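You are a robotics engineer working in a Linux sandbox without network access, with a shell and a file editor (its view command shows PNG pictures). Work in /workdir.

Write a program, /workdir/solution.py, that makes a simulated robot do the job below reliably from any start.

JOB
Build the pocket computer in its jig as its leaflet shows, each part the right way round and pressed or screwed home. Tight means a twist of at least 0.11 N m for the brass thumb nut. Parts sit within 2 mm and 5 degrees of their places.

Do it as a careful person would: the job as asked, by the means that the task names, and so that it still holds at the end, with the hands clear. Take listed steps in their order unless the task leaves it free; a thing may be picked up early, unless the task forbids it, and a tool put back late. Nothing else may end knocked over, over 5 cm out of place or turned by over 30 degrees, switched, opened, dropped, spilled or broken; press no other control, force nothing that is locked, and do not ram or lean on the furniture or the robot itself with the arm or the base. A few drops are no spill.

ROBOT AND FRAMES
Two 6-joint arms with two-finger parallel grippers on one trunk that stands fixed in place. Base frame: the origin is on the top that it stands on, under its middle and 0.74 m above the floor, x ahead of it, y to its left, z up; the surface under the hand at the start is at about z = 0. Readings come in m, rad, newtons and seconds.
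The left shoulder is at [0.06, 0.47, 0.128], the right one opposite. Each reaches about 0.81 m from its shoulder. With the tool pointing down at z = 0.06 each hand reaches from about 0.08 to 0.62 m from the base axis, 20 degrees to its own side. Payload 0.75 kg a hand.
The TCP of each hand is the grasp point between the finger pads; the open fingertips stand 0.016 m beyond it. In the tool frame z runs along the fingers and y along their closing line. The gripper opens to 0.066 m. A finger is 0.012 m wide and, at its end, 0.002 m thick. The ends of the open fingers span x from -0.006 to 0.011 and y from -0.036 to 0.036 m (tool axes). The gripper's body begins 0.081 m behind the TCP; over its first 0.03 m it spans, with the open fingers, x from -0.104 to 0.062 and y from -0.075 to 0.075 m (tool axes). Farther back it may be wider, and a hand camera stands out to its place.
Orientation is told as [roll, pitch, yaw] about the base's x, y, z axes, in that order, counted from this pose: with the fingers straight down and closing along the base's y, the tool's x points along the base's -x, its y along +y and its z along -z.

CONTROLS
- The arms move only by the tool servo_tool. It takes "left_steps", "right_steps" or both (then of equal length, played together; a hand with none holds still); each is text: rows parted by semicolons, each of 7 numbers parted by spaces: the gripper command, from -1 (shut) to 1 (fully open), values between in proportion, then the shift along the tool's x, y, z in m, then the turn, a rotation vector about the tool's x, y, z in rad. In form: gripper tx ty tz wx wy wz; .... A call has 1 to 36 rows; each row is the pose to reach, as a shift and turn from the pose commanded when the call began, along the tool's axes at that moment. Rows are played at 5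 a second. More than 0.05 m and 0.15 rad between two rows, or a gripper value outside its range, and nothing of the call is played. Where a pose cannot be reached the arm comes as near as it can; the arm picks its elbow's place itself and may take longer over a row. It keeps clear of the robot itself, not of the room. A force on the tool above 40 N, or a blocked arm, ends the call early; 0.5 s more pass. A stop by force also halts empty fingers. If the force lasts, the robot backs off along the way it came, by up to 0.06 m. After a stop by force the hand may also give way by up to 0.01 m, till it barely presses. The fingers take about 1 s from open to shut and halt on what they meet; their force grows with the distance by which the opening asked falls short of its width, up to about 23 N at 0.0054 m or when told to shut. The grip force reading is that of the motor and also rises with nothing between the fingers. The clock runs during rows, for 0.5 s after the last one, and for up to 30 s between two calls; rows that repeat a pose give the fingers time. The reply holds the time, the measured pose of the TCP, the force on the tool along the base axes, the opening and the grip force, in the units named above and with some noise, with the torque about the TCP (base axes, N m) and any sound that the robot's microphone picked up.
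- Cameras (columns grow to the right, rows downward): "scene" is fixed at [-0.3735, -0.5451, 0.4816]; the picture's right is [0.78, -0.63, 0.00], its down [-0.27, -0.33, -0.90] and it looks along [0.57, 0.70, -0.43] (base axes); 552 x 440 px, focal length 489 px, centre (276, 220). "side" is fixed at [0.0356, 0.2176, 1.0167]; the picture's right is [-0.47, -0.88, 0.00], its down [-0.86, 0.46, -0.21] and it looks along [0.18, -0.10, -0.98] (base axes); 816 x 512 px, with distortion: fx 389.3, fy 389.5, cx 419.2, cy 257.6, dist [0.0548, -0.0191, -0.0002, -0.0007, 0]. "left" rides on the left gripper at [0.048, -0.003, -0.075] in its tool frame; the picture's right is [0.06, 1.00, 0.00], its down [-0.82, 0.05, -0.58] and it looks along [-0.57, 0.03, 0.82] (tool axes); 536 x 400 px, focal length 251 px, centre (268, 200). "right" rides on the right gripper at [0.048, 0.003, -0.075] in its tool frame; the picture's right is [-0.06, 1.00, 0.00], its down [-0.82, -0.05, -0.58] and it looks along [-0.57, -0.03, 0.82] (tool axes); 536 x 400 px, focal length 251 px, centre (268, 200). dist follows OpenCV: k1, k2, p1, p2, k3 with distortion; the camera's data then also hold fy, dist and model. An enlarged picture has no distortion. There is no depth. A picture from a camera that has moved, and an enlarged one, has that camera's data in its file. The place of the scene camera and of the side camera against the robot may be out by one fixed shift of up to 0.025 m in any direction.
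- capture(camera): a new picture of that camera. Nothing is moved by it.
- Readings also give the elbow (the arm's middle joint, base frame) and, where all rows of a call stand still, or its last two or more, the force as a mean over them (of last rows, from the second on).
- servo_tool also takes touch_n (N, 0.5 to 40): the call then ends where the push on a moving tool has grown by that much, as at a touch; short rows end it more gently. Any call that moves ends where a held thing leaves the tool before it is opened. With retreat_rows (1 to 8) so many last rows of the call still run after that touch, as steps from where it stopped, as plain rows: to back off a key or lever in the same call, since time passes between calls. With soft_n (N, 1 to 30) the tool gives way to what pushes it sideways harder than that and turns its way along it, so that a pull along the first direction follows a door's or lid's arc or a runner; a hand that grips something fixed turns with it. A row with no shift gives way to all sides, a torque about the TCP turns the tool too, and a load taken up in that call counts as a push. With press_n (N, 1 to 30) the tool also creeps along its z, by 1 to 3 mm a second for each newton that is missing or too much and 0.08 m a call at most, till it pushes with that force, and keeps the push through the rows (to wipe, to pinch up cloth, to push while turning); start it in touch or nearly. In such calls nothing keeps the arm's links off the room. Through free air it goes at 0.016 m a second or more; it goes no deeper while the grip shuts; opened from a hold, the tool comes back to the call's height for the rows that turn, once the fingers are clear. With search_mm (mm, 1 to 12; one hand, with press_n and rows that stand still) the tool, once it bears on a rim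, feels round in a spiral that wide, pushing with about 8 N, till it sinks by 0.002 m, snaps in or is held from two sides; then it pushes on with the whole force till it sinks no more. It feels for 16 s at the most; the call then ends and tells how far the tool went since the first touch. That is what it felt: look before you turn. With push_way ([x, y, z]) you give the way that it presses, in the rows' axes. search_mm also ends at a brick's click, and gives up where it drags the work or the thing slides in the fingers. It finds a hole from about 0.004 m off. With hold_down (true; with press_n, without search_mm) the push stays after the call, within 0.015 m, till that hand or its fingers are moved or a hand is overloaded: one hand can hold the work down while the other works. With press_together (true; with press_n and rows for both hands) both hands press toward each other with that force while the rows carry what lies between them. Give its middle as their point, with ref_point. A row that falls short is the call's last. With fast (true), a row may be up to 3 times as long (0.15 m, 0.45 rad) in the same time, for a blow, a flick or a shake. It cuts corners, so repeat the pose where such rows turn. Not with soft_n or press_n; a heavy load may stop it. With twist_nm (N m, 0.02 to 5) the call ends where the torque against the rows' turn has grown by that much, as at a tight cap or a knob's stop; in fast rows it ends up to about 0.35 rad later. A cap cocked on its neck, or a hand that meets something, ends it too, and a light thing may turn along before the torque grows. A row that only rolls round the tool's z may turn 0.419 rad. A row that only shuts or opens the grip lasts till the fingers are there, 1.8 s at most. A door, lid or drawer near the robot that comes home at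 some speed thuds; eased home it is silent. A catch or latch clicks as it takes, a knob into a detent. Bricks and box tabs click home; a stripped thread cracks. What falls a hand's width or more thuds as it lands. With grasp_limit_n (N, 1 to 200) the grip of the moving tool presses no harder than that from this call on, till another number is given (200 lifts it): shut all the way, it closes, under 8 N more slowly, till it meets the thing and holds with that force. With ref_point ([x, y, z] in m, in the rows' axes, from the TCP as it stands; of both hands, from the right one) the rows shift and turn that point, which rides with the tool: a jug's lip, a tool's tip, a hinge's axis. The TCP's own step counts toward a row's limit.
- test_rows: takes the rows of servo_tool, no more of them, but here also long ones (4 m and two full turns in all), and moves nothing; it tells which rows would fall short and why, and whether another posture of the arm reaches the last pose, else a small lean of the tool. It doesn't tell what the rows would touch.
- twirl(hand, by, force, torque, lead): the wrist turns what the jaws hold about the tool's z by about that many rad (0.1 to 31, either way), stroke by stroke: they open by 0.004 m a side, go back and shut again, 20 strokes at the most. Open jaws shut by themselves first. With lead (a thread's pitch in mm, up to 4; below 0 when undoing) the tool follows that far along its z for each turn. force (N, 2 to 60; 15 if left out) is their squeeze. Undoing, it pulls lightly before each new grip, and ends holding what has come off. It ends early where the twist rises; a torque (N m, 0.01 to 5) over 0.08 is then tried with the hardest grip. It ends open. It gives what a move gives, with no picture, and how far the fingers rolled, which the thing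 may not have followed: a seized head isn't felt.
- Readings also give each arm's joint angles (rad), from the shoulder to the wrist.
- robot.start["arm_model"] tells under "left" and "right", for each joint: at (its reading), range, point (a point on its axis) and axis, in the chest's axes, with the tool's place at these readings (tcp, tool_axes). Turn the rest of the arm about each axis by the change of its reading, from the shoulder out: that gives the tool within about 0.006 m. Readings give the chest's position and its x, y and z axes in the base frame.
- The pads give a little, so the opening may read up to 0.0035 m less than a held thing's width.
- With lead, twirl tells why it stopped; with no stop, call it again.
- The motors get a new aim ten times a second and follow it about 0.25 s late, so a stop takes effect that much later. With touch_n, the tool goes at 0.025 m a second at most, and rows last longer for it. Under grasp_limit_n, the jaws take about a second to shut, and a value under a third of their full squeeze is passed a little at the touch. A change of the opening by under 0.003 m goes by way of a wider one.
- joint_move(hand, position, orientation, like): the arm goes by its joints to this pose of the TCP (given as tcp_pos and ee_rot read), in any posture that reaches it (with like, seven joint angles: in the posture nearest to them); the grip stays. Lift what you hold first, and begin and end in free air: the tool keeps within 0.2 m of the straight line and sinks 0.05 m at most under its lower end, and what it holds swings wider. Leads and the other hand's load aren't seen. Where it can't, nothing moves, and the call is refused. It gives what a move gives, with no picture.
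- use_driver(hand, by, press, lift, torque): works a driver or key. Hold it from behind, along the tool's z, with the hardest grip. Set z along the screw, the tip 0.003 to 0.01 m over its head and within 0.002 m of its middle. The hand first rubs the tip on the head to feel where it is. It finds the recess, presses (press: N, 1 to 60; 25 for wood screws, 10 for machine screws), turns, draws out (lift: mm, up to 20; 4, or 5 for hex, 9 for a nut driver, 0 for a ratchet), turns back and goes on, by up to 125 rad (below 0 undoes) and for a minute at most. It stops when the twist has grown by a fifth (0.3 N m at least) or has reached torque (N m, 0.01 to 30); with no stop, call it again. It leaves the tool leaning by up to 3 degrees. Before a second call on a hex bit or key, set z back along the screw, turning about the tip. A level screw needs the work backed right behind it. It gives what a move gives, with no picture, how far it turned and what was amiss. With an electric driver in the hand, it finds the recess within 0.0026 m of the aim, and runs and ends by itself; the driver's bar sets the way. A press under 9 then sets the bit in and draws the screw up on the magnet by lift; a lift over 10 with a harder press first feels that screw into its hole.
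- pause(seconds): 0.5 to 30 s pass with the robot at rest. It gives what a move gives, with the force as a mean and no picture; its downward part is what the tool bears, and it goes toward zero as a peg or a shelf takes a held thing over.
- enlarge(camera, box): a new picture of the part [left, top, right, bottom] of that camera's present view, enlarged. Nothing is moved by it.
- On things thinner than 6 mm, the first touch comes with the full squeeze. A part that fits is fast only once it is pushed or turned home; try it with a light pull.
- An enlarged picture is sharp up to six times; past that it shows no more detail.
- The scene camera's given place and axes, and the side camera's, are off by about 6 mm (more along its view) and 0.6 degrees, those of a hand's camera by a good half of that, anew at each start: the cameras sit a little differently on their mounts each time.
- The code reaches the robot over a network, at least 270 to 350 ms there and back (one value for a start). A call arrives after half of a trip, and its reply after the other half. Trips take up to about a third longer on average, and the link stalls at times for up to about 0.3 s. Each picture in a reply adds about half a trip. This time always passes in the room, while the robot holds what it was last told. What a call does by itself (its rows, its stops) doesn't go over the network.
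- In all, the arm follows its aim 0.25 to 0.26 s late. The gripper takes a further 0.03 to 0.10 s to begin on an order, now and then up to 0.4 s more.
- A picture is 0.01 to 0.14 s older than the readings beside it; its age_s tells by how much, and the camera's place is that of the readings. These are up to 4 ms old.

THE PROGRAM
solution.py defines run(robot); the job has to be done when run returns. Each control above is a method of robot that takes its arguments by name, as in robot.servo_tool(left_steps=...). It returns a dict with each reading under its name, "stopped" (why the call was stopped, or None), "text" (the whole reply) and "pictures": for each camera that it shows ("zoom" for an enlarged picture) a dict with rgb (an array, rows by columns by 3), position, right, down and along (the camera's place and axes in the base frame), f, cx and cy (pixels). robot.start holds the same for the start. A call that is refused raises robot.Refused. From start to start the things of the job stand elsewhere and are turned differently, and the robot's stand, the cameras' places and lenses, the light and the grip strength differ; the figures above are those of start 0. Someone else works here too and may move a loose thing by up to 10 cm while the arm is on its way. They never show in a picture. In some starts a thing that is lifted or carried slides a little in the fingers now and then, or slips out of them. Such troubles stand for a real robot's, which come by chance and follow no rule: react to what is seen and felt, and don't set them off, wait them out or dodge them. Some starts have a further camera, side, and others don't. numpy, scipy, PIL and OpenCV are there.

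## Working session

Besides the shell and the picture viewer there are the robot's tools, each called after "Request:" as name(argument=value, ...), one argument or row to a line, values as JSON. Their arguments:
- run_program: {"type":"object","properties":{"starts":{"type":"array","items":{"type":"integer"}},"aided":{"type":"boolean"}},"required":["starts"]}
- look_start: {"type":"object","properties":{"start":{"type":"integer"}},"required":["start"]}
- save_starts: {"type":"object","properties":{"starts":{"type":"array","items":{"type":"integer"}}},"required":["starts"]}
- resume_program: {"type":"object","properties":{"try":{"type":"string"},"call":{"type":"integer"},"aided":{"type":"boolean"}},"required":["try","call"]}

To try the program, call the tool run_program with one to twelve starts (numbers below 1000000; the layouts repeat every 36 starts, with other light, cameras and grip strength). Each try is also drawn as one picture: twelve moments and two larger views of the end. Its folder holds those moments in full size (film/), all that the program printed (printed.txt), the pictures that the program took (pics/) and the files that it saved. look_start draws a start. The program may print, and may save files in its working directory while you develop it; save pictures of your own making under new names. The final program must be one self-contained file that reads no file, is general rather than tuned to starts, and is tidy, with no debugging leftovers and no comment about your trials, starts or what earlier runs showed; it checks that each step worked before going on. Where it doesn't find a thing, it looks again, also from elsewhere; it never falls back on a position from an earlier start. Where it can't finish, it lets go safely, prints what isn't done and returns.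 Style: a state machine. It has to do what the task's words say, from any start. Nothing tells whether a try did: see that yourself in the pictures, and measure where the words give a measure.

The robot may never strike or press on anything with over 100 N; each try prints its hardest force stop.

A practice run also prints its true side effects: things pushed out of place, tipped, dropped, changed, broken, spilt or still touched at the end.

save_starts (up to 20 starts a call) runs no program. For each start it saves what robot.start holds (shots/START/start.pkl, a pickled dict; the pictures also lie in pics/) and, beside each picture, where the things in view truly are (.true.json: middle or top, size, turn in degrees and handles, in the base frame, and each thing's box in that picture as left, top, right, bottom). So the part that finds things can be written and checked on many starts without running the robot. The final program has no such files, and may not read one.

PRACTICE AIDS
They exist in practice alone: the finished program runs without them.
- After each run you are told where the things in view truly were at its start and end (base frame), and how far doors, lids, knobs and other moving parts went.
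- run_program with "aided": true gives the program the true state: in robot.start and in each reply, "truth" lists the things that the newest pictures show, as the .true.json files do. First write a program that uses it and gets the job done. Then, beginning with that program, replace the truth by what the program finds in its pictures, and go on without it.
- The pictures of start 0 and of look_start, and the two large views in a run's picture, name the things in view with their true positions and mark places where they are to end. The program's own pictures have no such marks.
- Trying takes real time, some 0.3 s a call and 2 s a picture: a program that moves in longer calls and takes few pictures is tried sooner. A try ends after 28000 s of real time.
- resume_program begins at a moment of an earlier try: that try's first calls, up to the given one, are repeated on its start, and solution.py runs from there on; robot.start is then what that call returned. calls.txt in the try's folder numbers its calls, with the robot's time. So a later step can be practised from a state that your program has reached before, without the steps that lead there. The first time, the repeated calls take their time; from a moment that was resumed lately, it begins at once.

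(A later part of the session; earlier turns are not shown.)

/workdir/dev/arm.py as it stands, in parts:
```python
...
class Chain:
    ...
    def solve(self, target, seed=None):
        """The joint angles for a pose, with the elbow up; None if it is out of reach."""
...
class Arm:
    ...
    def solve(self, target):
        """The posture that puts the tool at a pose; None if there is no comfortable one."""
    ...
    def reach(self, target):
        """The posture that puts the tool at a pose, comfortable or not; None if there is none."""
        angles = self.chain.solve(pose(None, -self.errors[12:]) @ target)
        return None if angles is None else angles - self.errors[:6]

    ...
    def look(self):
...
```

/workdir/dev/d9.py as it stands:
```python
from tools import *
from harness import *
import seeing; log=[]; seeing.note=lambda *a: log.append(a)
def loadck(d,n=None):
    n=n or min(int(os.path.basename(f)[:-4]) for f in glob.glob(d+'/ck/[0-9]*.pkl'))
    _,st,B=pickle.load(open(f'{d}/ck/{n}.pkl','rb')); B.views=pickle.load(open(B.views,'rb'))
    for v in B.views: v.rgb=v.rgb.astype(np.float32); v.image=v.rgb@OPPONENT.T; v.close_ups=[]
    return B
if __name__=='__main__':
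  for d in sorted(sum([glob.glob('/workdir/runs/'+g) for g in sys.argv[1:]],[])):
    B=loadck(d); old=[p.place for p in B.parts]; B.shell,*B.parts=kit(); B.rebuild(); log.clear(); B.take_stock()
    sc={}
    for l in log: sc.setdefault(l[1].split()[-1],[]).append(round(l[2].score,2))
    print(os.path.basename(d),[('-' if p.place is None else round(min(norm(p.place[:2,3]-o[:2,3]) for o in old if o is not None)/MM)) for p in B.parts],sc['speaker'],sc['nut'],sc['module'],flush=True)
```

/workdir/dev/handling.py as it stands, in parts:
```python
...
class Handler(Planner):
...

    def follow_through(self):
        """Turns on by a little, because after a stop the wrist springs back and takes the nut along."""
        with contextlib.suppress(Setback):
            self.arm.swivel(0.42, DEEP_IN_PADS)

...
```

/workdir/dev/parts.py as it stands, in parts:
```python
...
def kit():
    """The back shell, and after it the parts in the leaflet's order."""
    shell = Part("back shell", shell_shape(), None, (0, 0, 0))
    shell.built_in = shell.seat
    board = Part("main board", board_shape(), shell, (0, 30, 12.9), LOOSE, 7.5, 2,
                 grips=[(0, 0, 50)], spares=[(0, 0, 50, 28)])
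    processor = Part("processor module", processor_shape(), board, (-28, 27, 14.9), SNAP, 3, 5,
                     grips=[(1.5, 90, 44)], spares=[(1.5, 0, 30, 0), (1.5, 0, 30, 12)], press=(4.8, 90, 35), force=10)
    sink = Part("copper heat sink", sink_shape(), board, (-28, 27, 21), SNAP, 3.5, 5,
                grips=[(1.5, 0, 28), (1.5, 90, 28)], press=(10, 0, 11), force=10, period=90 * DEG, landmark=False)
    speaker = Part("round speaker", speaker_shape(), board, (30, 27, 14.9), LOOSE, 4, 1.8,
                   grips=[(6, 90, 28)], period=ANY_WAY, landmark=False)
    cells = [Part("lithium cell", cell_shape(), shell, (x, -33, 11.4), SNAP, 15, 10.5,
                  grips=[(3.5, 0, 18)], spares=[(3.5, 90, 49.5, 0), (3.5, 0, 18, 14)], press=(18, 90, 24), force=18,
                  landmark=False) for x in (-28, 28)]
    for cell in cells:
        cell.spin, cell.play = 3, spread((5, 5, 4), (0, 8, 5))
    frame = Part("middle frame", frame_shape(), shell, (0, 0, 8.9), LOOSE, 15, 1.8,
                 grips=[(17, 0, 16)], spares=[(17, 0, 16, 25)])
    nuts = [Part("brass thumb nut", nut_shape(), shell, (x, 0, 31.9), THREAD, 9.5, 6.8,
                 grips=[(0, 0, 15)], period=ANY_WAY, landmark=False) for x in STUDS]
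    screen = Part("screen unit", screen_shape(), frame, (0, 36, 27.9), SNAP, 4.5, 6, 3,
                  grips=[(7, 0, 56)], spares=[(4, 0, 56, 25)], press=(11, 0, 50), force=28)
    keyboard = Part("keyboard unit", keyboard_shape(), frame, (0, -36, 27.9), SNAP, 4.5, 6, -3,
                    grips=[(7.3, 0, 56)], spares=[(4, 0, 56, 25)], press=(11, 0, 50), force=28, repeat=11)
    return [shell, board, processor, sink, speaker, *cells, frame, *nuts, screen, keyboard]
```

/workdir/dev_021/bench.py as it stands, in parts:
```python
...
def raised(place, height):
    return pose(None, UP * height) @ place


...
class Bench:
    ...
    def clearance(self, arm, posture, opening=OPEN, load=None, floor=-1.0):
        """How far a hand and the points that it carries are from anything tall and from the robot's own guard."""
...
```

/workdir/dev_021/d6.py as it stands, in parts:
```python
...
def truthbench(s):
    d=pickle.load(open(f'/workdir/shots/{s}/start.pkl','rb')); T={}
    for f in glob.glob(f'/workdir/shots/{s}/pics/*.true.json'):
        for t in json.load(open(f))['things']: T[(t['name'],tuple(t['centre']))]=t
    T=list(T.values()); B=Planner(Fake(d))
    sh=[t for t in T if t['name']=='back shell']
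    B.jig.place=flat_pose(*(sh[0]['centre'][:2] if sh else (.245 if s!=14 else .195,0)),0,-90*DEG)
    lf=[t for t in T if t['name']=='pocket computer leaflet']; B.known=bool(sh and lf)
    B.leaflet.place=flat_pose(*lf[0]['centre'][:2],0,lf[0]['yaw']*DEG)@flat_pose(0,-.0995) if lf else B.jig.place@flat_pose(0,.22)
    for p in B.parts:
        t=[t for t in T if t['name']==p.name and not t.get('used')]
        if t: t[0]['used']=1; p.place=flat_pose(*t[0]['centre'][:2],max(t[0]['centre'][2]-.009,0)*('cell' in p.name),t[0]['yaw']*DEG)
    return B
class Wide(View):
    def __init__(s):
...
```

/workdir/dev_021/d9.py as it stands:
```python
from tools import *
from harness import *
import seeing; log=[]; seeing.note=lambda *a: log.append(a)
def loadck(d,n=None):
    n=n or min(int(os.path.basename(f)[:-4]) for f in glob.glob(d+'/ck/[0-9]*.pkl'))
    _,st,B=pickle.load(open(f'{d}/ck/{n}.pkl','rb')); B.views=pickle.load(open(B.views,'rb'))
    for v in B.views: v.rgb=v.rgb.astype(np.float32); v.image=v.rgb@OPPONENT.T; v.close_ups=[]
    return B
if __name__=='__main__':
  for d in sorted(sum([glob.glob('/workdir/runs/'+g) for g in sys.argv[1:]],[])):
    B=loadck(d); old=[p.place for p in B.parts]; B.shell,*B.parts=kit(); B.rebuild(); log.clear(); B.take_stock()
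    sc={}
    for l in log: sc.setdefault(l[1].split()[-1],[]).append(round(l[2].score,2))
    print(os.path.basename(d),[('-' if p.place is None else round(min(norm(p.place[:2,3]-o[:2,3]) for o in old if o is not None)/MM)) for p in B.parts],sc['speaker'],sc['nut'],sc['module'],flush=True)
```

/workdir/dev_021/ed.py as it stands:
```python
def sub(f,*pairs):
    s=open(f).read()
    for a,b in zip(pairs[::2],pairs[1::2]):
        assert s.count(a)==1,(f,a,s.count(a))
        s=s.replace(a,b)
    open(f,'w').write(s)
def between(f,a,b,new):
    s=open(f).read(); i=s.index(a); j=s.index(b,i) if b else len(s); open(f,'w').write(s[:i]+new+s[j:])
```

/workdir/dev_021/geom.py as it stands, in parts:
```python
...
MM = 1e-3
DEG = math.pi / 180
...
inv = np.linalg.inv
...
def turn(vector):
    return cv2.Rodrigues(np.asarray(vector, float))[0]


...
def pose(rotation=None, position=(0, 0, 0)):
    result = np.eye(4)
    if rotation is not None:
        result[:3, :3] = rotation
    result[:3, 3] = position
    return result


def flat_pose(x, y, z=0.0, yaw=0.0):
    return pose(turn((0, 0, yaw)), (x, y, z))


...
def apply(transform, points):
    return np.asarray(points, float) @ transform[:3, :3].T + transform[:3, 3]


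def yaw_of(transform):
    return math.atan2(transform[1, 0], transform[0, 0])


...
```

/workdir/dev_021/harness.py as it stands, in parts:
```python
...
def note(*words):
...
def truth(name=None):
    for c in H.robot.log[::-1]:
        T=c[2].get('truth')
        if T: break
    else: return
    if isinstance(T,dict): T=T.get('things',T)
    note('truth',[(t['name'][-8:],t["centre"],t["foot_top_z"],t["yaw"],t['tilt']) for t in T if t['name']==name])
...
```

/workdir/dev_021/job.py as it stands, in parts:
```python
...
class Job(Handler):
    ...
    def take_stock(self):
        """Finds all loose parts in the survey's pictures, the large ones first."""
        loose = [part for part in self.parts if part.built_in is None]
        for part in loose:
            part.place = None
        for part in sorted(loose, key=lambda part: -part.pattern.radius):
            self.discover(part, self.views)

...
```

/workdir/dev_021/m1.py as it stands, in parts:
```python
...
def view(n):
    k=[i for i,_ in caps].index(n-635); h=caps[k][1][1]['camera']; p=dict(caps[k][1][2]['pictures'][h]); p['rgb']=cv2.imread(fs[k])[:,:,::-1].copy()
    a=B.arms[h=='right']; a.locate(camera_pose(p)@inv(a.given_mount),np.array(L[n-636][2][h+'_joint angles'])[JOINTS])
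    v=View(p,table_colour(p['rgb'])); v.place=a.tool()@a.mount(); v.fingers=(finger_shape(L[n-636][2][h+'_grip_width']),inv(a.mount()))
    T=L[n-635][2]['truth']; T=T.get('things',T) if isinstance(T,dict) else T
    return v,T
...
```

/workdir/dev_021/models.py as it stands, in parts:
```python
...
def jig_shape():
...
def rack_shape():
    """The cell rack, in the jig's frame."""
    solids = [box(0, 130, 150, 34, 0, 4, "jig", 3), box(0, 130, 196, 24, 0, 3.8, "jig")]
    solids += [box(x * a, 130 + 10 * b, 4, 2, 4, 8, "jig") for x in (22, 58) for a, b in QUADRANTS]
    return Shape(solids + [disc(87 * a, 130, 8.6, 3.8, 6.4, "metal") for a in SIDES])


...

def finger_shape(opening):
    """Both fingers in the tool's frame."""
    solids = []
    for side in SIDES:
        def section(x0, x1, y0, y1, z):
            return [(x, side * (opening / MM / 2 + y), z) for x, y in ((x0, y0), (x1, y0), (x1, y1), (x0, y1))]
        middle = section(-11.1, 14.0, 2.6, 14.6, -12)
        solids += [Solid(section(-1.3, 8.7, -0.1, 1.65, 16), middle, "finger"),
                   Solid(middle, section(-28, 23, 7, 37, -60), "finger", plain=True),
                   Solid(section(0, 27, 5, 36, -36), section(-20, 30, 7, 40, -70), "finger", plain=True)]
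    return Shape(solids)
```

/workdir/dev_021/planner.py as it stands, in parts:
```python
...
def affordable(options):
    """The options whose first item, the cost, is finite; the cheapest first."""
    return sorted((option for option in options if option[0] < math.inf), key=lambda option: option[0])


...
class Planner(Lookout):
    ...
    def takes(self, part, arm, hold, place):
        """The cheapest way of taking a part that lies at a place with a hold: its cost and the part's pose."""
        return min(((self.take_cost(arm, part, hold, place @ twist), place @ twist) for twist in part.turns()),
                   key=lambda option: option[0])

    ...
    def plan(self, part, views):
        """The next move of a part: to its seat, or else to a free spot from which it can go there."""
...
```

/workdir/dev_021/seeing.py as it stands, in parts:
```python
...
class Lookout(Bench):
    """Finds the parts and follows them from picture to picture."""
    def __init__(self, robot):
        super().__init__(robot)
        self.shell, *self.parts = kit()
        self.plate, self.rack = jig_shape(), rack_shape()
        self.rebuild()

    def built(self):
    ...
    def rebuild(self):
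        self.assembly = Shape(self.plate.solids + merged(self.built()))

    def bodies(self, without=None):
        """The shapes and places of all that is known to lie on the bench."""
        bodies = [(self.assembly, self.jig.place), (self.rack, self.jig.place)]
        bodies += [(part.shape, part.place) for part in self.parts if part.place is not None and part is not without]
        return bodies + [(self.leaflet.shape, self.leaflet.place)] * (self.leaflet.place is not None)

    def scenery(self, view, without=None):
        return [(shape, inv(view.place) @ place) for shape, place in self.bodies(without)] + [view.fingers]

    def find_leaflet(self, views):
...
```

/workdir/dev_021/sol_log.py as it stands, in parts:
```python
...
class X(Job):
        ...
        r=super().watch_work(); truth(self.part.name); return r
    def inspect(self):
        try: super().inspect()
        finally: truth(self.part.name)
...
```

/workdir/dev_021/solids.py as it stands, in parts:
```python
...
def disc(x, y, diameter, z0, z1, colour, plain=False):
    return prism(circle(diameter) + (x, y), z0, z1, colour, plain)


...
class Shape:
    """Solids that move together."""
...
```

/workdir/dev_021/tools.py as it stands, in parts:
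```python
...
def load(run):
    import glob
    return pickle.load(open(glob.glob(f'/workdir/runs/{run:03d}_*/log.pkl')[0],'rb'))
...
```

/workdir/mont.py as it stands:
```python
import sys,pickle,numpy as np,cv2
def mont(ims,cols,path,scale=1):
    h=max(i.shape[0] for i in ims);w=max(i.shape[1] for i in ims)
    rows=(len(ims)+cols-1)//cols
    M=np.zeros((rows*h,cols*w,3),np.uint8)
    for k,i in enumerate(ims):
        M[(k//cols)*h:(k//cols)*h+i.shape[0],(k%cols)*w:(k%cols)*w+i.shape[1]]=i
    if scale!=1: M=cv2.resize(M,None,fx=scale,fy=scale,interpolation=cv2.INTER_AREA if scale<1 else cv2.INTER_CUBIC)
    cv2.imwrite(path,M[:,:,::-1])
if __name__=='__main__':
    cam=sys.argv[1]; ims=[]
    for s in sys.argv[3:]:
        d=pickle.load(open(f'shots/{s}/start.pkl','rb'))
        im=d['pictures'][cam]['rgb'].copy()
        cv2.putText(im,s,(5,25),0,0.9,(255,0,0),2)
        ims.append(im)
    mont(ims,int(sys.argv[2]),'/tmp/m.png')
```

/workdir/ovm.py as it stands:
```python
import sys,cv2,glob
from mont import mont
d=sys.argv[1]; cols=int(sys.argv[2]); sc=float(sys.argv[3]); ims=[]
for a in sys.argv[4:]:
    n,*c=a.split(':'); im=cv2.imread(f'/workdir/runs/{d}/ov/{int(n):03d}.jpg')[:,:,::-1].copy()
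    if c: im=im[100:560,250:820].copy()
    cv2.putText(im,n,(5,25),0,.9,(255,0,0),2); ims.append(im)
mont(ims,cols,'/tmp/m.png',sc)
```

```bash
cd /workdir && python ovm.py 020_start32 2 0.5 34 41 42 43; python - <<'E'
import json,glob,pickle,numpy as np
for n in range(36):
    f=glob.glob(f'/workdir/shots/{n}/pics/*.true.json')+glob.glob(f'/workdir/shots/{n}/*.true.json')
    seen={}
    for x in f:
        T=json.load(open(x)); T=T.get('things',T) if isinstance(T,dict) else T
        for t in T: seen[(t['name'],tuple(np.round(t['centre'],2)))]=t
    for t in seen.values():
        c=t['centre']
        r=min(np.hypot(c[0]-.06,c[1]-s*.47) for s in(1,-1))
        if r<0.17 and not any(k in t['name'] for k in('banana','scorched','new ')): print(n,t['name'],c,t['yaw'],round(r,3))
E
```

```text
4 processor module [0.163, -0.341, 0.004] -159.0 0.165
8 copper heat sink [0.127, -0.357, 0.005] 53.0 0.131
14 brass thumb nut [0.162, -0.361, 0.006] 177.0 0.149
15 round speaker [0.186, -0.358, 0.006] 158.0 0.169
18 round speaker [0.145, -0.371, 0.006] 125.0 0.13
21 main board [0.084, -0.309, 0.005] 160.0 0.163
25 copper heat sink [0.138, -0.319, 0.005] 93.0 0.17
31 round speaker [0.067, -0.329, 0.006] 124.0 0.141
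32 processor module [0.099, -0.36, 0.004] 122.0 0.117
```

View /tmp/m.png

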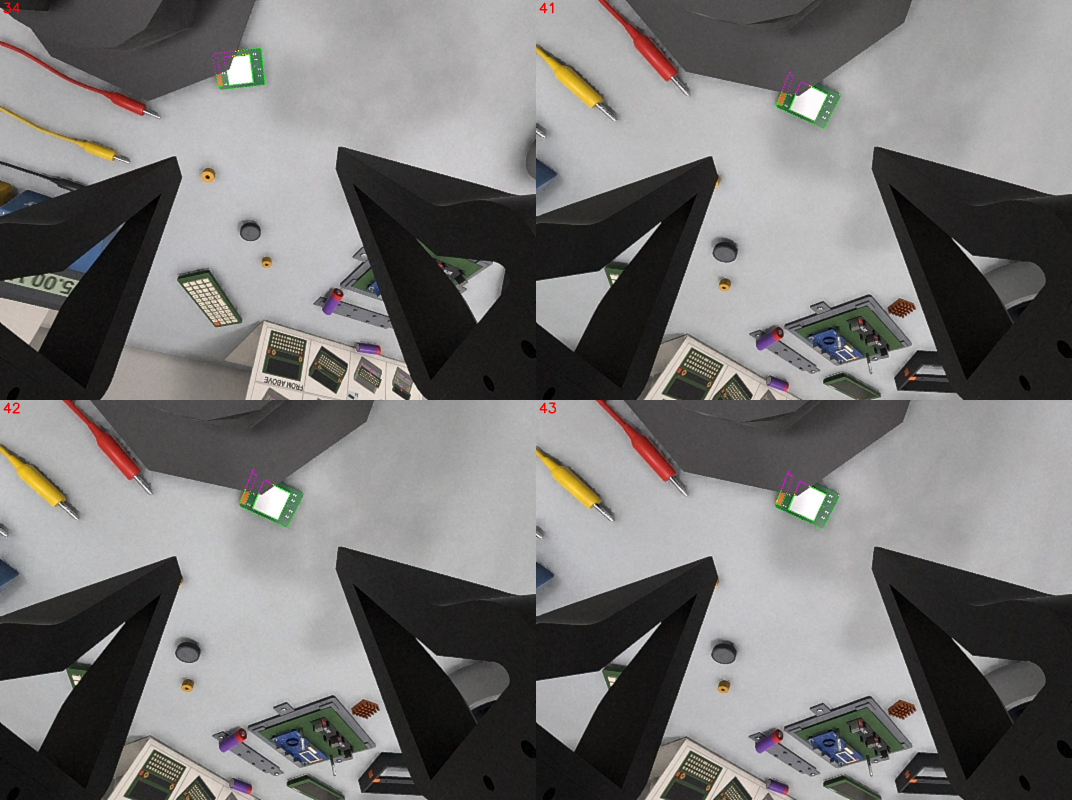

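```bash
cd /workdir/dev && cat > e1.py <<'E'
from d9 import *
B=loadck('/workdir/runs/020_start32',138); arm=B.arms[1]; foot=arm.chain.points[0,:2]; print(foot,arm.errors[:6]/DEG,arm.errors[12:],arm.chain.limits)
p=[q for q in B.parts if 'proc' in q.name][0]; out=p.place[:2,3]-foot; print(norm(out)); out/=norm(out); az=math.atan2(out[1],out[0])
for flip in (0,180):
  for r in (0.112,0.117,0.122,0.127,0.132):
    row=[]
    for tilt in (-40,-30,-20,-10,0,10,20,30,40):
        rot=flat_pose(0,0,0,az+flip*DEG)[:3,:3]@turn((0,tilt*DEG,0))@TOOL_DOWN
        T=pose(rot,np.r_[foot+out*r,0.008]-rot@FINGERTIP)
        q=arm.solve(T); q2=arm.solve(raised(T,.06)); qq=arm.reach(T)
        row.append('   --    ' if qq is None else f"{'*' if q is None or q2 is None else ' '}{B.clearance(arm,qq,0.01)*1e3:4.0f}/{B.clearance(arm,arm.reach(raised(T,.06)),0.01)*1e3 if arm.reach(raised(T,.06)) is not None else -99:3.0f}")
    print(flip,r,' '.join(row))
E
python e1.py; python - <<'E'
import pickle
T=pickle.load(open('/workdir/runs/017_start32/tr.pkl','rb'))
print(type(T),len(T)); print(list(T.items())[:3] if isinstance(T,dict) else T[:3])
E
```

```text
[ 0.06 -0.47] [ 0.06  0.05 -0.12 -0.82  1.05  2.78] [ 0.  0. -0.] [[-3.05  3.05]
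 [-1.82  1.22]
 [ 0.03  3.11]
 [-3.05  3.05]
 [-1.83  2.2 ]
 [-3.05  3.05]]
0.1157429986676538
0 0.112 * -88/-73 * -66/-63   -51/-47   -37/-29   -21/-10    -9/  8    -1/ 22     3/ 26     4/ 30
0 0.117 * -86/-68 * -65/-58   -46/-43   -32/-25   -16/ -6    -4/ 13     4/ 26     8/ 31     9/ 34
0 0.122 * -85/-63 * -63/-54   -42/-38   -27/-20   -11/ -1     0/ 17     9/ 30    13/ 35    14/ 37
0 0.127 * -84/-58 * -61/-49   -40/-33   -22/-16    -6/  3     5/ 22    13/ 34    18/ 38    19/ 37
0 0.132 * -82/-56 * -59/-44   -37/-29   -17/-11    -1/  8    10/ 26    18/ 38    23/ 38    24/ 37
180 0.112 *   5/ 27 *   1/ 23 * -22/ 12 * -48/ -9 * -74/-31 * -94/-53 * -93/-72 * -92/-78 *-108/-85
180 0.117 *  10/ 32 *   6/ 27 * -17/ 16 * -44/ -7 * -69/-29 * -89/-52 * -98/-73 * -92/-83 *-111/-88
180 0.122 *  15/ 36 *  11/ 31 * -13/ 19 * -39/ -4 * -64/-27 * -84/-50 *-101/-73 * -92/-88 *-113/-88
180 0.127 *  20/ 37 *  16/ 35 *  -8/ 23 * -34/ -0 * -59/-24 * -79/-48 * -96/-73 * -94/-92 *-114/-86
180 0.132 *  25/ 37 *  20/ 38 *  -3/ 26 * -29/  3 * -54/-21 * -74/-46 * -91/-71 * -99/-95 *-113/-90
<class 'list'> 536
[(array([[ 0.35931652, -0.88316927, -0.30150236,  0.15126554],
       [-0.67654691, -0.46905441,  0.56769026, -0.36840842],
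       [-0.64278761,  0.        , -0.76604444,  0.016     ],
       [ 0.        ,  0.        ,  0.        ,  1.        ]]), array([-0.07723595, -0.16104503,  2.81248966,  0.68423876,  1.03064627,
       -2.66030076]), np.float64(0.025), np.float64(-0.04703909318440805), "right hand would fall short: row 2, 3 (row 2: the arm would meet the robot's body; short by 0.009 m and 0.0 rad; no clear posture reaches the last pose from here)"), (array([[ 0.01911467, -0.99975639,  0.01103586,  0.09263593],
       [-0.86581443, -0.02207172, -0.49987819, -0.38288079],
       [ 0.5       ,  0.        , -0.8660254 ,  0.016     ],
       [ 0.        ,  0.        ,  0.        ,  1.        ]]), array([ 1.40940553, -0.14441786,  2.66845613, -0.10098859,  1.13668076,
       -0.11740652]), np.float64(0.06), np.float64(-0.03857111356781855), "right hand would fall short: row 2, 3 (row 2: the arm would meet the robot's body; short by 0.035 m and 0.0 rad; no clear posture reaches the last pose from here)"), (array([[-0.25129681,  0.94466221, -0.21086306,  0.17436211],
       [ 0.72365323,  0.32804468,  0.60721716, -0.33526398],
       [ 0.64278761,  0.        , -0.76604444,  0.016     ],
       [ 0.        ,  0.        ,  0.        ,  1.        ]]), array([ 0.08564269, -0.14480546,  2.79542756,  0.89431452,  0.92679749,
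        0.60765373]), np.float64(0.0), np.float64(-0.02278770276501052), "right hand would fall short: row 3 (row 3: the arm would meet the robot's body; short by 0.058 m and 0.0 rad; no clear posture reaches the last pose from here; it does with the tool turned by [-0.14, 0.384, 0.332] rad about the base axes)")]
```

```bash
cd /workdir/dev && python - <<'E'
from ed import *
sub('parts.py','''                     grips=[(1.5, 90, 44)], spares=[(1.5, 0, 30, 0), (1.5, 0, 30, 12)], press=(4.8, 90, 35), force=10)''',
'''                     grips=[(1.5, 90, 44)], press=(4.8, 90, 35), force=10,
                     spares=[(1.5, 0, 30, 0), (1.5, 0, 30, 12), (0, 56, 52, 0), (0, -56, 52, 0)])''')
E
cat > e2.py <<'E'
from d9 import *
for n in (138,144,150):
    B=loadck('/workdir/runs/020_start32',n)
    for p,q in zip([B.shell]+B.parts,kit()):
        for k,v in q.__dict__.items():
            if k not in('place','doubt','built_in','base'): setattr(p,k,v)
    p=B.part
    o=affordable((B.takes(p,a,h,p.place)[0],a.hand,h.tilt,h.width,round(yaw_of(h.tool)/DEG)) for a in B.arms for h in p.holds+p.spares); print(o)
    m=B.plan(p,B.views); print(m.arm.hand,m.hold.tilt,m.hold.width,m.cost,m.relay,m.target[:3,3],yaw_of(m.target)/DEG)
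    T=m.source@m.hold.tool; print(apply(inv(T),apply(m.source,[(22e-3*a,15e-3*b,.004) for a,b in QUADRANTS]))/MM, m.arm.solve(T), B.clearance(m.arm,m.arm.solve(T),m.hold.opening))
E
python e2.py; grep -n "def box" -A16 solids.py
```

```text
[(np.float64(2.741533075973045), 'right', 30, 0.052000000000000005, 124), (np.float64(7.030799937287115), 'right', 20, 0.052000000000000005, 124)]
right 30 0.052000000000000005 8.470305888533174 True [0.12 0.06 0.  ] 0.0
[[  4.57  26.63  14.77]
 [ 25.87  -9.85  27.07]
 [  4.33 -26.63  14.63]
 [-16.97   9.85   2.33]] [ 1.2  -0.04  2.55  0.04  1.14 -0.02] 0.006753939571998213
[(np.float64(2.57736554630983), 'right', 30, 0.052000000000000005, 124), (np.float64(6.813497974122133), 'right', 20, 0.052000000000000005, 124)]
right 30 0.052000000000000005 8.306138358869958 True [0.12 0.06 0.  ] 0.0
[[  4.57  26.63  14.77]
 [ 25.87  -9.85  27.07]
 [  4.33 -26.63  14.63]
 [-16.97   9.85   2.33]] [ 1.2  -0.03  2.54  0.04  1.13 -0.02] 0.007156659509153035
[(np.float64(2.613869358661419), 'right', 30, 0.052000000000000005, 124), (np.float64(6.879564708377491), 'right', 20, 0.052000000000000005, 124)]
right 30 0.052000000000000005 8.342642171221549 True [0.12 0.06 0.  ] 0.0
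[[  4.57  26.63  14.77]
 [ 25.87  -9.85  27.07]
 [  4.33 -26.63  14.63]
 [-16.97   9.85   2.33]] [ 1.2  -0.02  2.55  0.04  1.13 -0.02] 0.0070660277194385945
43:def box(x, y, length, width, z0, z1, colour, radius=0.0, plain=False):
44-    angles = np.arange(4) * 30 * DEG if radius else [0.0]
45-    outline = [(x + sx * (length / 2 - radius) + radius * math.cos(a + k * 90 * DEG),
46-                y + sy * (width / 2 - radius) + radius * math.sin(a + k * 90 * DEG))
47-               for k, (sx, sy) in enumerate([(1, 1), (-1, 1), (-1, -1), (1, -1)]) for a in angles]
48-    return prism(outline, z0, z1, colour, plain)
49-
50-
51-def circle(diameter):
52-    angles = np.arange(32) * math.pi / 16
53-    return np.c_[np.cos(angles), np.sin(angles)] * diameter / 2
54-
55-
56-def disc(x, y, diameter, z0, z1, colour, plain=False):
57-    return prism(circle(diameter) + (x, y), z0, z1, colour, plain)
58-
59-
```

```bash
cd /workdir/dev && cat > e3.py <<'E'
from d9 import *
import seeing
def scen(self,view,without=None):
    return [(shape, inv(view.place) @ place) for shape, place in self.bodies(without)+[(FOOT,flat_pose(*a.chain.points[0,:2])) for a in self.arms]] + [view.fingers]
old=Lookout.scenery
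for d,n in (('020_start32',52),('020_start32',138),('019_start8',None),('020_start18',None),('020_start31',None),('019_start21',None)):
  for R in (0,210,220):
    B=loadck('/workdir/runs/'+d,n); FOOT=Shape([disc(0,0,R or 1,6,20,'black',plain=True)]); Lookout.scenery=scen if R else old
    B.shell,*B.parts=kit(); B.rebuild(); log.clear(); t=time.time(); B.take_stock()
    print(d,n,R,[(l[1][-6:],round(l[2].score,2),l[3].round(0).tolist()) for l in log if norm(l[3][:2]-(60,-470))<175],round(time.time()-t),flush=True)
E
python e3.py; sed -n 1,119p finder.py
```

```text
from arm import *

# ---------------------------------------------------------------------------- finding things


def shades(rgb):
    """Logarithmic brightness and two measures of hue."""
    opponent = rgb @ OPPONENT.T
    return np.concatenate([np.log(opponent[..., :1] + 20), opponent[..., 1:] / (opponent[..., :1] + 25)], -1)


def resemblance(shade, material, shadow=0.15):
    """How much shades look like a material that may lie in a shadow of some depth, from 0 to 1."""
    expected = shades(np.array(COLOURS[material], np.float32))
    saturation = norm(expected[1:])
    along = expected[1:] / saturation if saturation > 0.01 else np.array([1, 0], np.float32)
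    brighter, hue = shade[..., 0] - expected[0], shade[..., 1:] - 0.8 * expected[1:]
    brighter = brighter - np.clip(brighter, -shadow, 0)
    distance = ((brighter / 0.3) ** 2 + (hue @ along / (0.06 + 0.2 * saturation)) ** 2
                + (hue @ (along[::-1] * (1, -1)) / (0.07 + 0.12 * saturation)) ** 2)
    return (1 / (1 + (distance / 4) ** 3)).astype(np.float32)


class Pattern:
    """A shape as seen from above, for finding it in a picture that is mapped onto the bench."""

    def __init__(self, shape, period):
        self.radius = norm(shape.corners[:, :2], axis=1).max()
        self.cell = np.clip(self.radius / 14, 1.3 * MM, 3 * MM)
        self.half = int((self.radius + 0.012) / self.cell) + 1
        axis = np.arange(-self.half, self.half + 1) * self.cell
        x, y = np.meshgrid(axis, axis)
        depth, _, solid, _ = cast([(shape, pose(np.diag([1.0, -1, -1]), (0, 0, 5)))],
                                  np.c_[x.ravel() / 5, -y.ravel() / 5, np.ones(x.size)])
        self.height = np.median(5 - depth[solid >= 0])
        material = np.array([s.material for s in shape.solids] + ["table"])[solid].reshape(x.shape)
        gap = cv2.distanceTransform((material == "table").astype(np.uint8), cv2.DIST_L2, 3) * self.cell
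        masks = {name: material == name for name in set(material.ravel()) - {"table"}}
        self.materials = sorted(masks, key=lambda name: -masks[name].sum())[:3]
        shares = np.array([masks[name].sum() for name in self.materials]) ** 0.5
        layers = [masks[name] / masks[name].sum() * 0.65 * share / shares.sum()
                  for name, share in zip(self.materials, shares)]
        rim = (gap > 0.002 + 0.15 * self.height) & (gap < 0.008 + 0.3 * self.height)
        self.materials.append("table")
        self.layers = np.dstack(layers + [0.35 * rim / rim.sum()]).astype(np.float32)
        count = max(1, int(period * self.radius / (2.5 * self.cell)))
        self.yaws = np.arange(count) * period / count

    def matches(self, view, hidden, low, high, count, level=0.0):
        """The best poses between two corners, at a level above the bench."""
        x, y = np.meshgrid(*[np.arange(a - self.half * self.cell, b + self.half * self.cell, self.cell)
                             for a, b in zip(low, high)])
        pixels = view.project(apply(inv(view.place), np.dstack([x, y, np.full_like(x, level + self.height)])))
        seen = view.shows(pixels, 0) & (sample(hidden, pixels / 4)[..., 0] < 0.5)
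        if seen.sum() < 50:
            return []
        left, top, width, height = cv2.boundingRect(seen.astype(np.uint8))
        crop = np.s_[max(top - self.half, 0):top + height + self.half, max(left - self.half, 0):left + width + self.half]
        x, y, pixels, seen = x[crop], y[crop], pixels[crop], seen[crop]
        if min(x.shape) <= 2 * self.half:
            return []
        shade = shades(sample(view.rgb, pixels))
        maps = np.dstack([np.where(seen, resemblance(shade, name), np.float32(0.35)) for name in self.materials])
        scores = np.array([cv2.matchTemplate(maps, cv2.warpAffine(
            self.layers, cv2.getRotationMatrix2D((self.half, self.half), -yaw / DEG, 1), self.layers.shape[:2]),
            cv2.TM_CCORR) for yaw in self.yaws])
        best, found = scores.max(0), []
        while len(found) < count and best.max() > 0.5:
            row, column = np.unravel_index(best.argmax(), best.shape)
            middle = row + self.half, column + self.half
            yaw = self.yaws[scores[:, row, column].argmax()]
            found.append((best.max(), flat_pose(x[middle], y[middle], level, yaw)))
            cv2.circle(best, (int(column), int(row)), int(0.7 * self.radius / self.cell), 0, -1)
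        return found


def hidden_pixels(view, bodies):
    """Where bodies cover the picture, at a quarter of its size."""
    columns, rows = np.meshgrid(*[np.arange(0, size, 4) for size in view.size])
    covered = cast(bodies, view.rays(np.c_[columns.ravel(), rows.ravel()]))[1] >= 0
    return covered.reshape(rows.shape).astype(np.float32)


def likeness(view, shape, place, others):
    """How well the picture has the shape's colours, and what share of the shape is in sight."""
    outline = view.project(apply(place, shape.corners))
    low, high = np.maximum(outline.min(0), -view.size), np.minimum(outline.max(0), 2 * view.size)
    step = max(math.sqrt(max(np.prod(high - low), 1) / 4000), 0.7)
    pixels = np.dstack(np.meshgrid(*[np.arange(a, b, step) for a, b in zip(low, high)])).reshape(-1, 2)
    depth, _, solid, _ = cast([(shape, place)], view.rays(pixels))
    shown = np.flatnonzero((solid >= 0) & view.shows(pixels, 0))
    shown = shown[cast(others, view.rays(pixels[shown]))[0] > depth[shown]]
    if len(shown) < 10:
        return 0.0, 0.0
    shade = shades(sample(view.rgb, pixels[shown]))
    material = np.array([s.material for s in shape.solids])[solid[shown]]
    names, counts = np.unique(material, return_counts=True)
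    shadow = np.interp(place[2, 3], (0.12, 0.22), (0.8, 0.15))       # the hand's own
    means = [resemblance(shade[material == name], name, shadow).mean() + 0.1 for name in names]
    weights = counts ** 0.5 * np.minimum(counts * step ** 2 / 60, 1)
    return math.exp(np.average(np.log(means), weights=weights)) - 0.1, len(shown) / (solid >= 0).sum()


def facing(view, shape, place, others):
    """From 1 where a shape's orange or red mark shows on the expected side, to -1 where it shows on the other."""
    marks = [solid for solid in shape.solids if solid.material in ("orange", "red")]
    if not marks:
        return 1.0
    middle = np.r_[marks[0].corners.mean(0)[:2], marks[0].corners[:, 2].max()]
    patch = middle + np.array([(x, y, 0) for x in range(-3, 4) for y in range(-3, 4)]) * MM
    votes = []
    for side in (1, -1):
        points = apply(place, patch * (side, side, 1))
        pixels = view.project(points)
        if view.shows(pixels).all() and (cast(others, view.rays(pixels))[0] > points[:, 2]).all():
            rgb = sample(view.rgb, pixels)
            redness = np.percentile((rgb[:, 0] - rgb[:, 2]) / (rgb.mean(1) + 25), 85)
            votes.append(side * np.clip((redness - 0.42) / 0.12, -1, 1))
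    return np.mean(votes) if votes else 0.0Traceback (most recent call last):
  File "/workdir/dev/e3.py", line 8, in <module>
    B=loadck('/workdir/runs/'+d,n); FOOT=Shape([disc(0,0,R or 1,6,20,'black',plain=True)]); Lookout.scenery=scen if R else old
                                         ~~~~~^^^^^^^^^^^^^^^^^^^^^^^^^^^^^^^^^^^^^^^^^^^^
  File "/workdir/dev/solids.py", line 70, in __init__
    self.edges = np.concatenate([solid.edges for _, solid in shown])
                 ~~~~~~~~~~~~~~^^^^^^^^^^^^^^^^^^^^^^^^^^^^^^^^^^^^^
ValueError: need at least one array to concatenate
```

```bash
cd /workdir/dev && sed -i "s/,'black',plain=True)/,'black')/" e3.py && timeout 560 python e3.py
```

```text
020_start32 52 0 [('module', np.float64(0.36), [81.0, -334.0, 1.0])] 33
020_start32 52 210 [('module', np.float64(0.36), [81.0, -334.0, 1.0])] 31
020_start32 52 220 [('module', np.float64(0.41), [222.0, -520.0, 0.0])] 32
020_start32 138 0 [('module', np.float64(0.66), [97.0, -360.0, -0.0])] 66
020_start32 138 210 [('module', np.float64(0.96), [97.0, -359.0, -1.0])] 68
020_start32 138 220 [('module', np.float64(0.97), [97.0, -360.0, -1.0])] 67
019_start8 None 0 [('t sink', np.float64(0.94), [128.0, -356.0, 2.0])] 35
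019_start8 None 210 [('t sink', np.float64(0.94), [128.0, -356.0, 2.0])] 35
019_start8 None 220 [('t sink', np.float64(0.94), [128.0, -356.0, 2.0])] 32
020_start18 None 0 [('peaker', np.float64(1.0), [141.0, -373.0, -0.0])] 35
020_start18 None 210 [('peaker', np.float64(1.0), [141.0, -373.0, -0.0])] 32
020_start18 None 220 [('peaker', np.float64(1.0), [141.0, -373.0, 0.0])] 30
020_start31 None 0 [('peaker', np.float64(0.99), [68.0, -328.0, -0.0])] 33
```

```bash
cd /workdir/dev && python - <<'E'
from ed import *
sub('models.py','def finger_shape(','''def foot_shape():
    """The plate on which an arm stands; flat parts fit under it."""
    return Shape([disc(0, 0, 210, 6, 20, "black")])


def finger_shape(''')
sub('seeing.py','''        self.plate, self.rack = jig_shape(), rack_shape()
''','''        self.plate, self.rack = jig_shape(), rack_shape()
        self.feet = [(foot_shape(), flat_pose(*arm.chain.points[0, :2])) for arm in self.arms]
''','''        return [(shape, inv(view.place) @ place) for shape, place in self.bodies(without)] + [view.fingers]
''','''        """All that may hide something in a picture."""
        bodies = self.bodies(without) + self.feet
        return [(shape, inv(view.place) @ place) for shape, place in bodies] + [view.fingers]
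''')
sub('d9.py',"    return B\n","    B.feet=[(foot_shape(), flat_pose(*a.chain.points[0, :2])) for a in B.arms]\n    return B\n")
sub('harness.py',"            B.rebuild()\n","            B.rebuild(); B.feet=[(foot_shape(), flat_pose(*a.chain.points[0, :2])) for a in B.arms]\n")
sub('sol_log.py',"    def inspect(self):","""    def follow_through(self):
        self.arm.look(); truth(self.part.name); super().follow_through(); note('through',self.arm); self.arm.look(); truth(self.part.name)
    def inspect(self):""")
E
grep -n "def cast" -A32 solids.py; cat d6.py; cp sol_log.py ../solution.py; ls ../resume.txt
```

```text
97:def cast(bodies, rays):
98-    """First hit of rays (x, y, 1) from a camera on bodies [(shape, pose in the camera's frame)].
99-
100-    Gives its depth, the index of the body, that of the solid, and the shaded colour."""
101-    depth, body_hit, solid_hit = np.full(len(rays), np.inf), np.full(len(rays), -1), np.full(len(rays), -1)
102-    colour = np.tile(np.array(COLOURS["table"], float), (len(rays), 1))
103-    for body, (shape, place) in enumerate(bodies):
104-        among = rays_towards(apply(place, shape.corners), rays, np.arange(len(rays)))
105-        origin, directions = inv(place)[:3, 3], rays @ place[:3, :3]
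106-        for index, solid in enumerate(shape.solids if len(among) else ()):
107-            near = rays_towards(apply(place, solid.corners), rays, among)
108-            if not len(near):
109-                continue
110-            slope = directions[near] @ solid.normals.T + 1e-12
111-            reach = (solid.offsets - solid.normals @ origin) / slope
112-            entries = np.where(slope < 0, reach, -np.inf)
113-            entry, face = entries.max(1), entries.argmax(1)
114-            hit = (entry < np.where(slope > 0, reach, np.inf).min(1)) & (entry > 0) & (entry < depth[near])
115-            near = near[hit]
116-            depth[near], body_hit[near], solid_hit[near] = entry[hit], body, index
117-            colour[near] = solid.colour * (0.62 + 0.38 * solid.normals[face[hit], 2:])
118-    return depth, body_hit, solid_hit, colour
import d0,json
from d0 import *
from planner import *
def truthbench(s):
    d=pickle.load(open(f'/workdir/shots/{s}/start.pkl','rb')); T={}
    for f in glob.glob(f'/workdir/shots/{s}/pics/*.true.json'):
        for t in json.load(open(f))['things']: T[(t['name'],tuple(t['centre']))]=t
    T=list(T.values()); B=Planner(Fake(d))
    sh=[t for t in T if t['name']=='back shell']
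    B.jig.place=flat_pose(*(sh[0]['centre'][:2] if sh else (.245 if s!=14 else .195,0)),0,-90*DEG)
    lf=[t for t in T if t['name']=='pocket computer leaflet']; B.known=bool(sh and lf)
    B.leaflet.place=flat_pose(*lf[0]['centre'][:2],0,lf[0]['yaw']*DEG)@flat_pose(0,-.0995) if lf else B.jig.place@flat_pose(0,.22)
    for p in B.parts:
        t=[t for t in T if t['name']==p.name and not t.get('used')]
        if t: t[0]['used']=1; p.place=flat_pose(*t[0]['centre'][:2],max(t[0]['centre'][2]-.009,0)*('cell' in p.name),t[0]['yaw']*DEG)
    return B
class Wide(View):
    def __init__(s):
        im=np.full((400,400,3),180,np.uint8); View.__init__(s,dict(rgb=im,f=1000,cx=200,cy=200),np.array([180.]*3)); s.place=pose(np.diag([1.,-1,-1]),(.25,0,3))
if __name__=='__main__':
  for s in map(int,sys.argv[1:]):
    B=truthbench(s)
    if not B.known: continue
    t0=time.time(); o=[]
    for p in B.parts:
        if p.place is None: o.append('?'); continue
        txt=p.name.split()[-1][:4]+':'
        for k in range(3):
            try: m=B.plan(p,[Wide()])
            except Setback as e: txt+='FAIL'; break
            room=B.clearance(m.arm,m.arm.solve(m.source@m.hold.tool),m.hold.opening)
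            txt+=(f'<r{room*1e3:.0f}>' if room<.015 else '')+m.arm.hand[0].upper()+(f'{m.hold.tilt}' if m.hold.tilt else '')+(f'[{m.cost:.1f}]' if m.cost>1.5 else '')
            if not m.relay: break
            p.place=m.target; txt+=f'>({m.target[0,3]:.2f},{m.target[1,3]:.2f})'
        p.built_in=p.seat; o+=[txt]*(len(txt)>6)
    print(s,B.jig.place[:2,3],' '.join(o),f'{time.time()-t0:.0f}s',flush=True)
ls: cannot access '../resume.txt': No such file or directory
```

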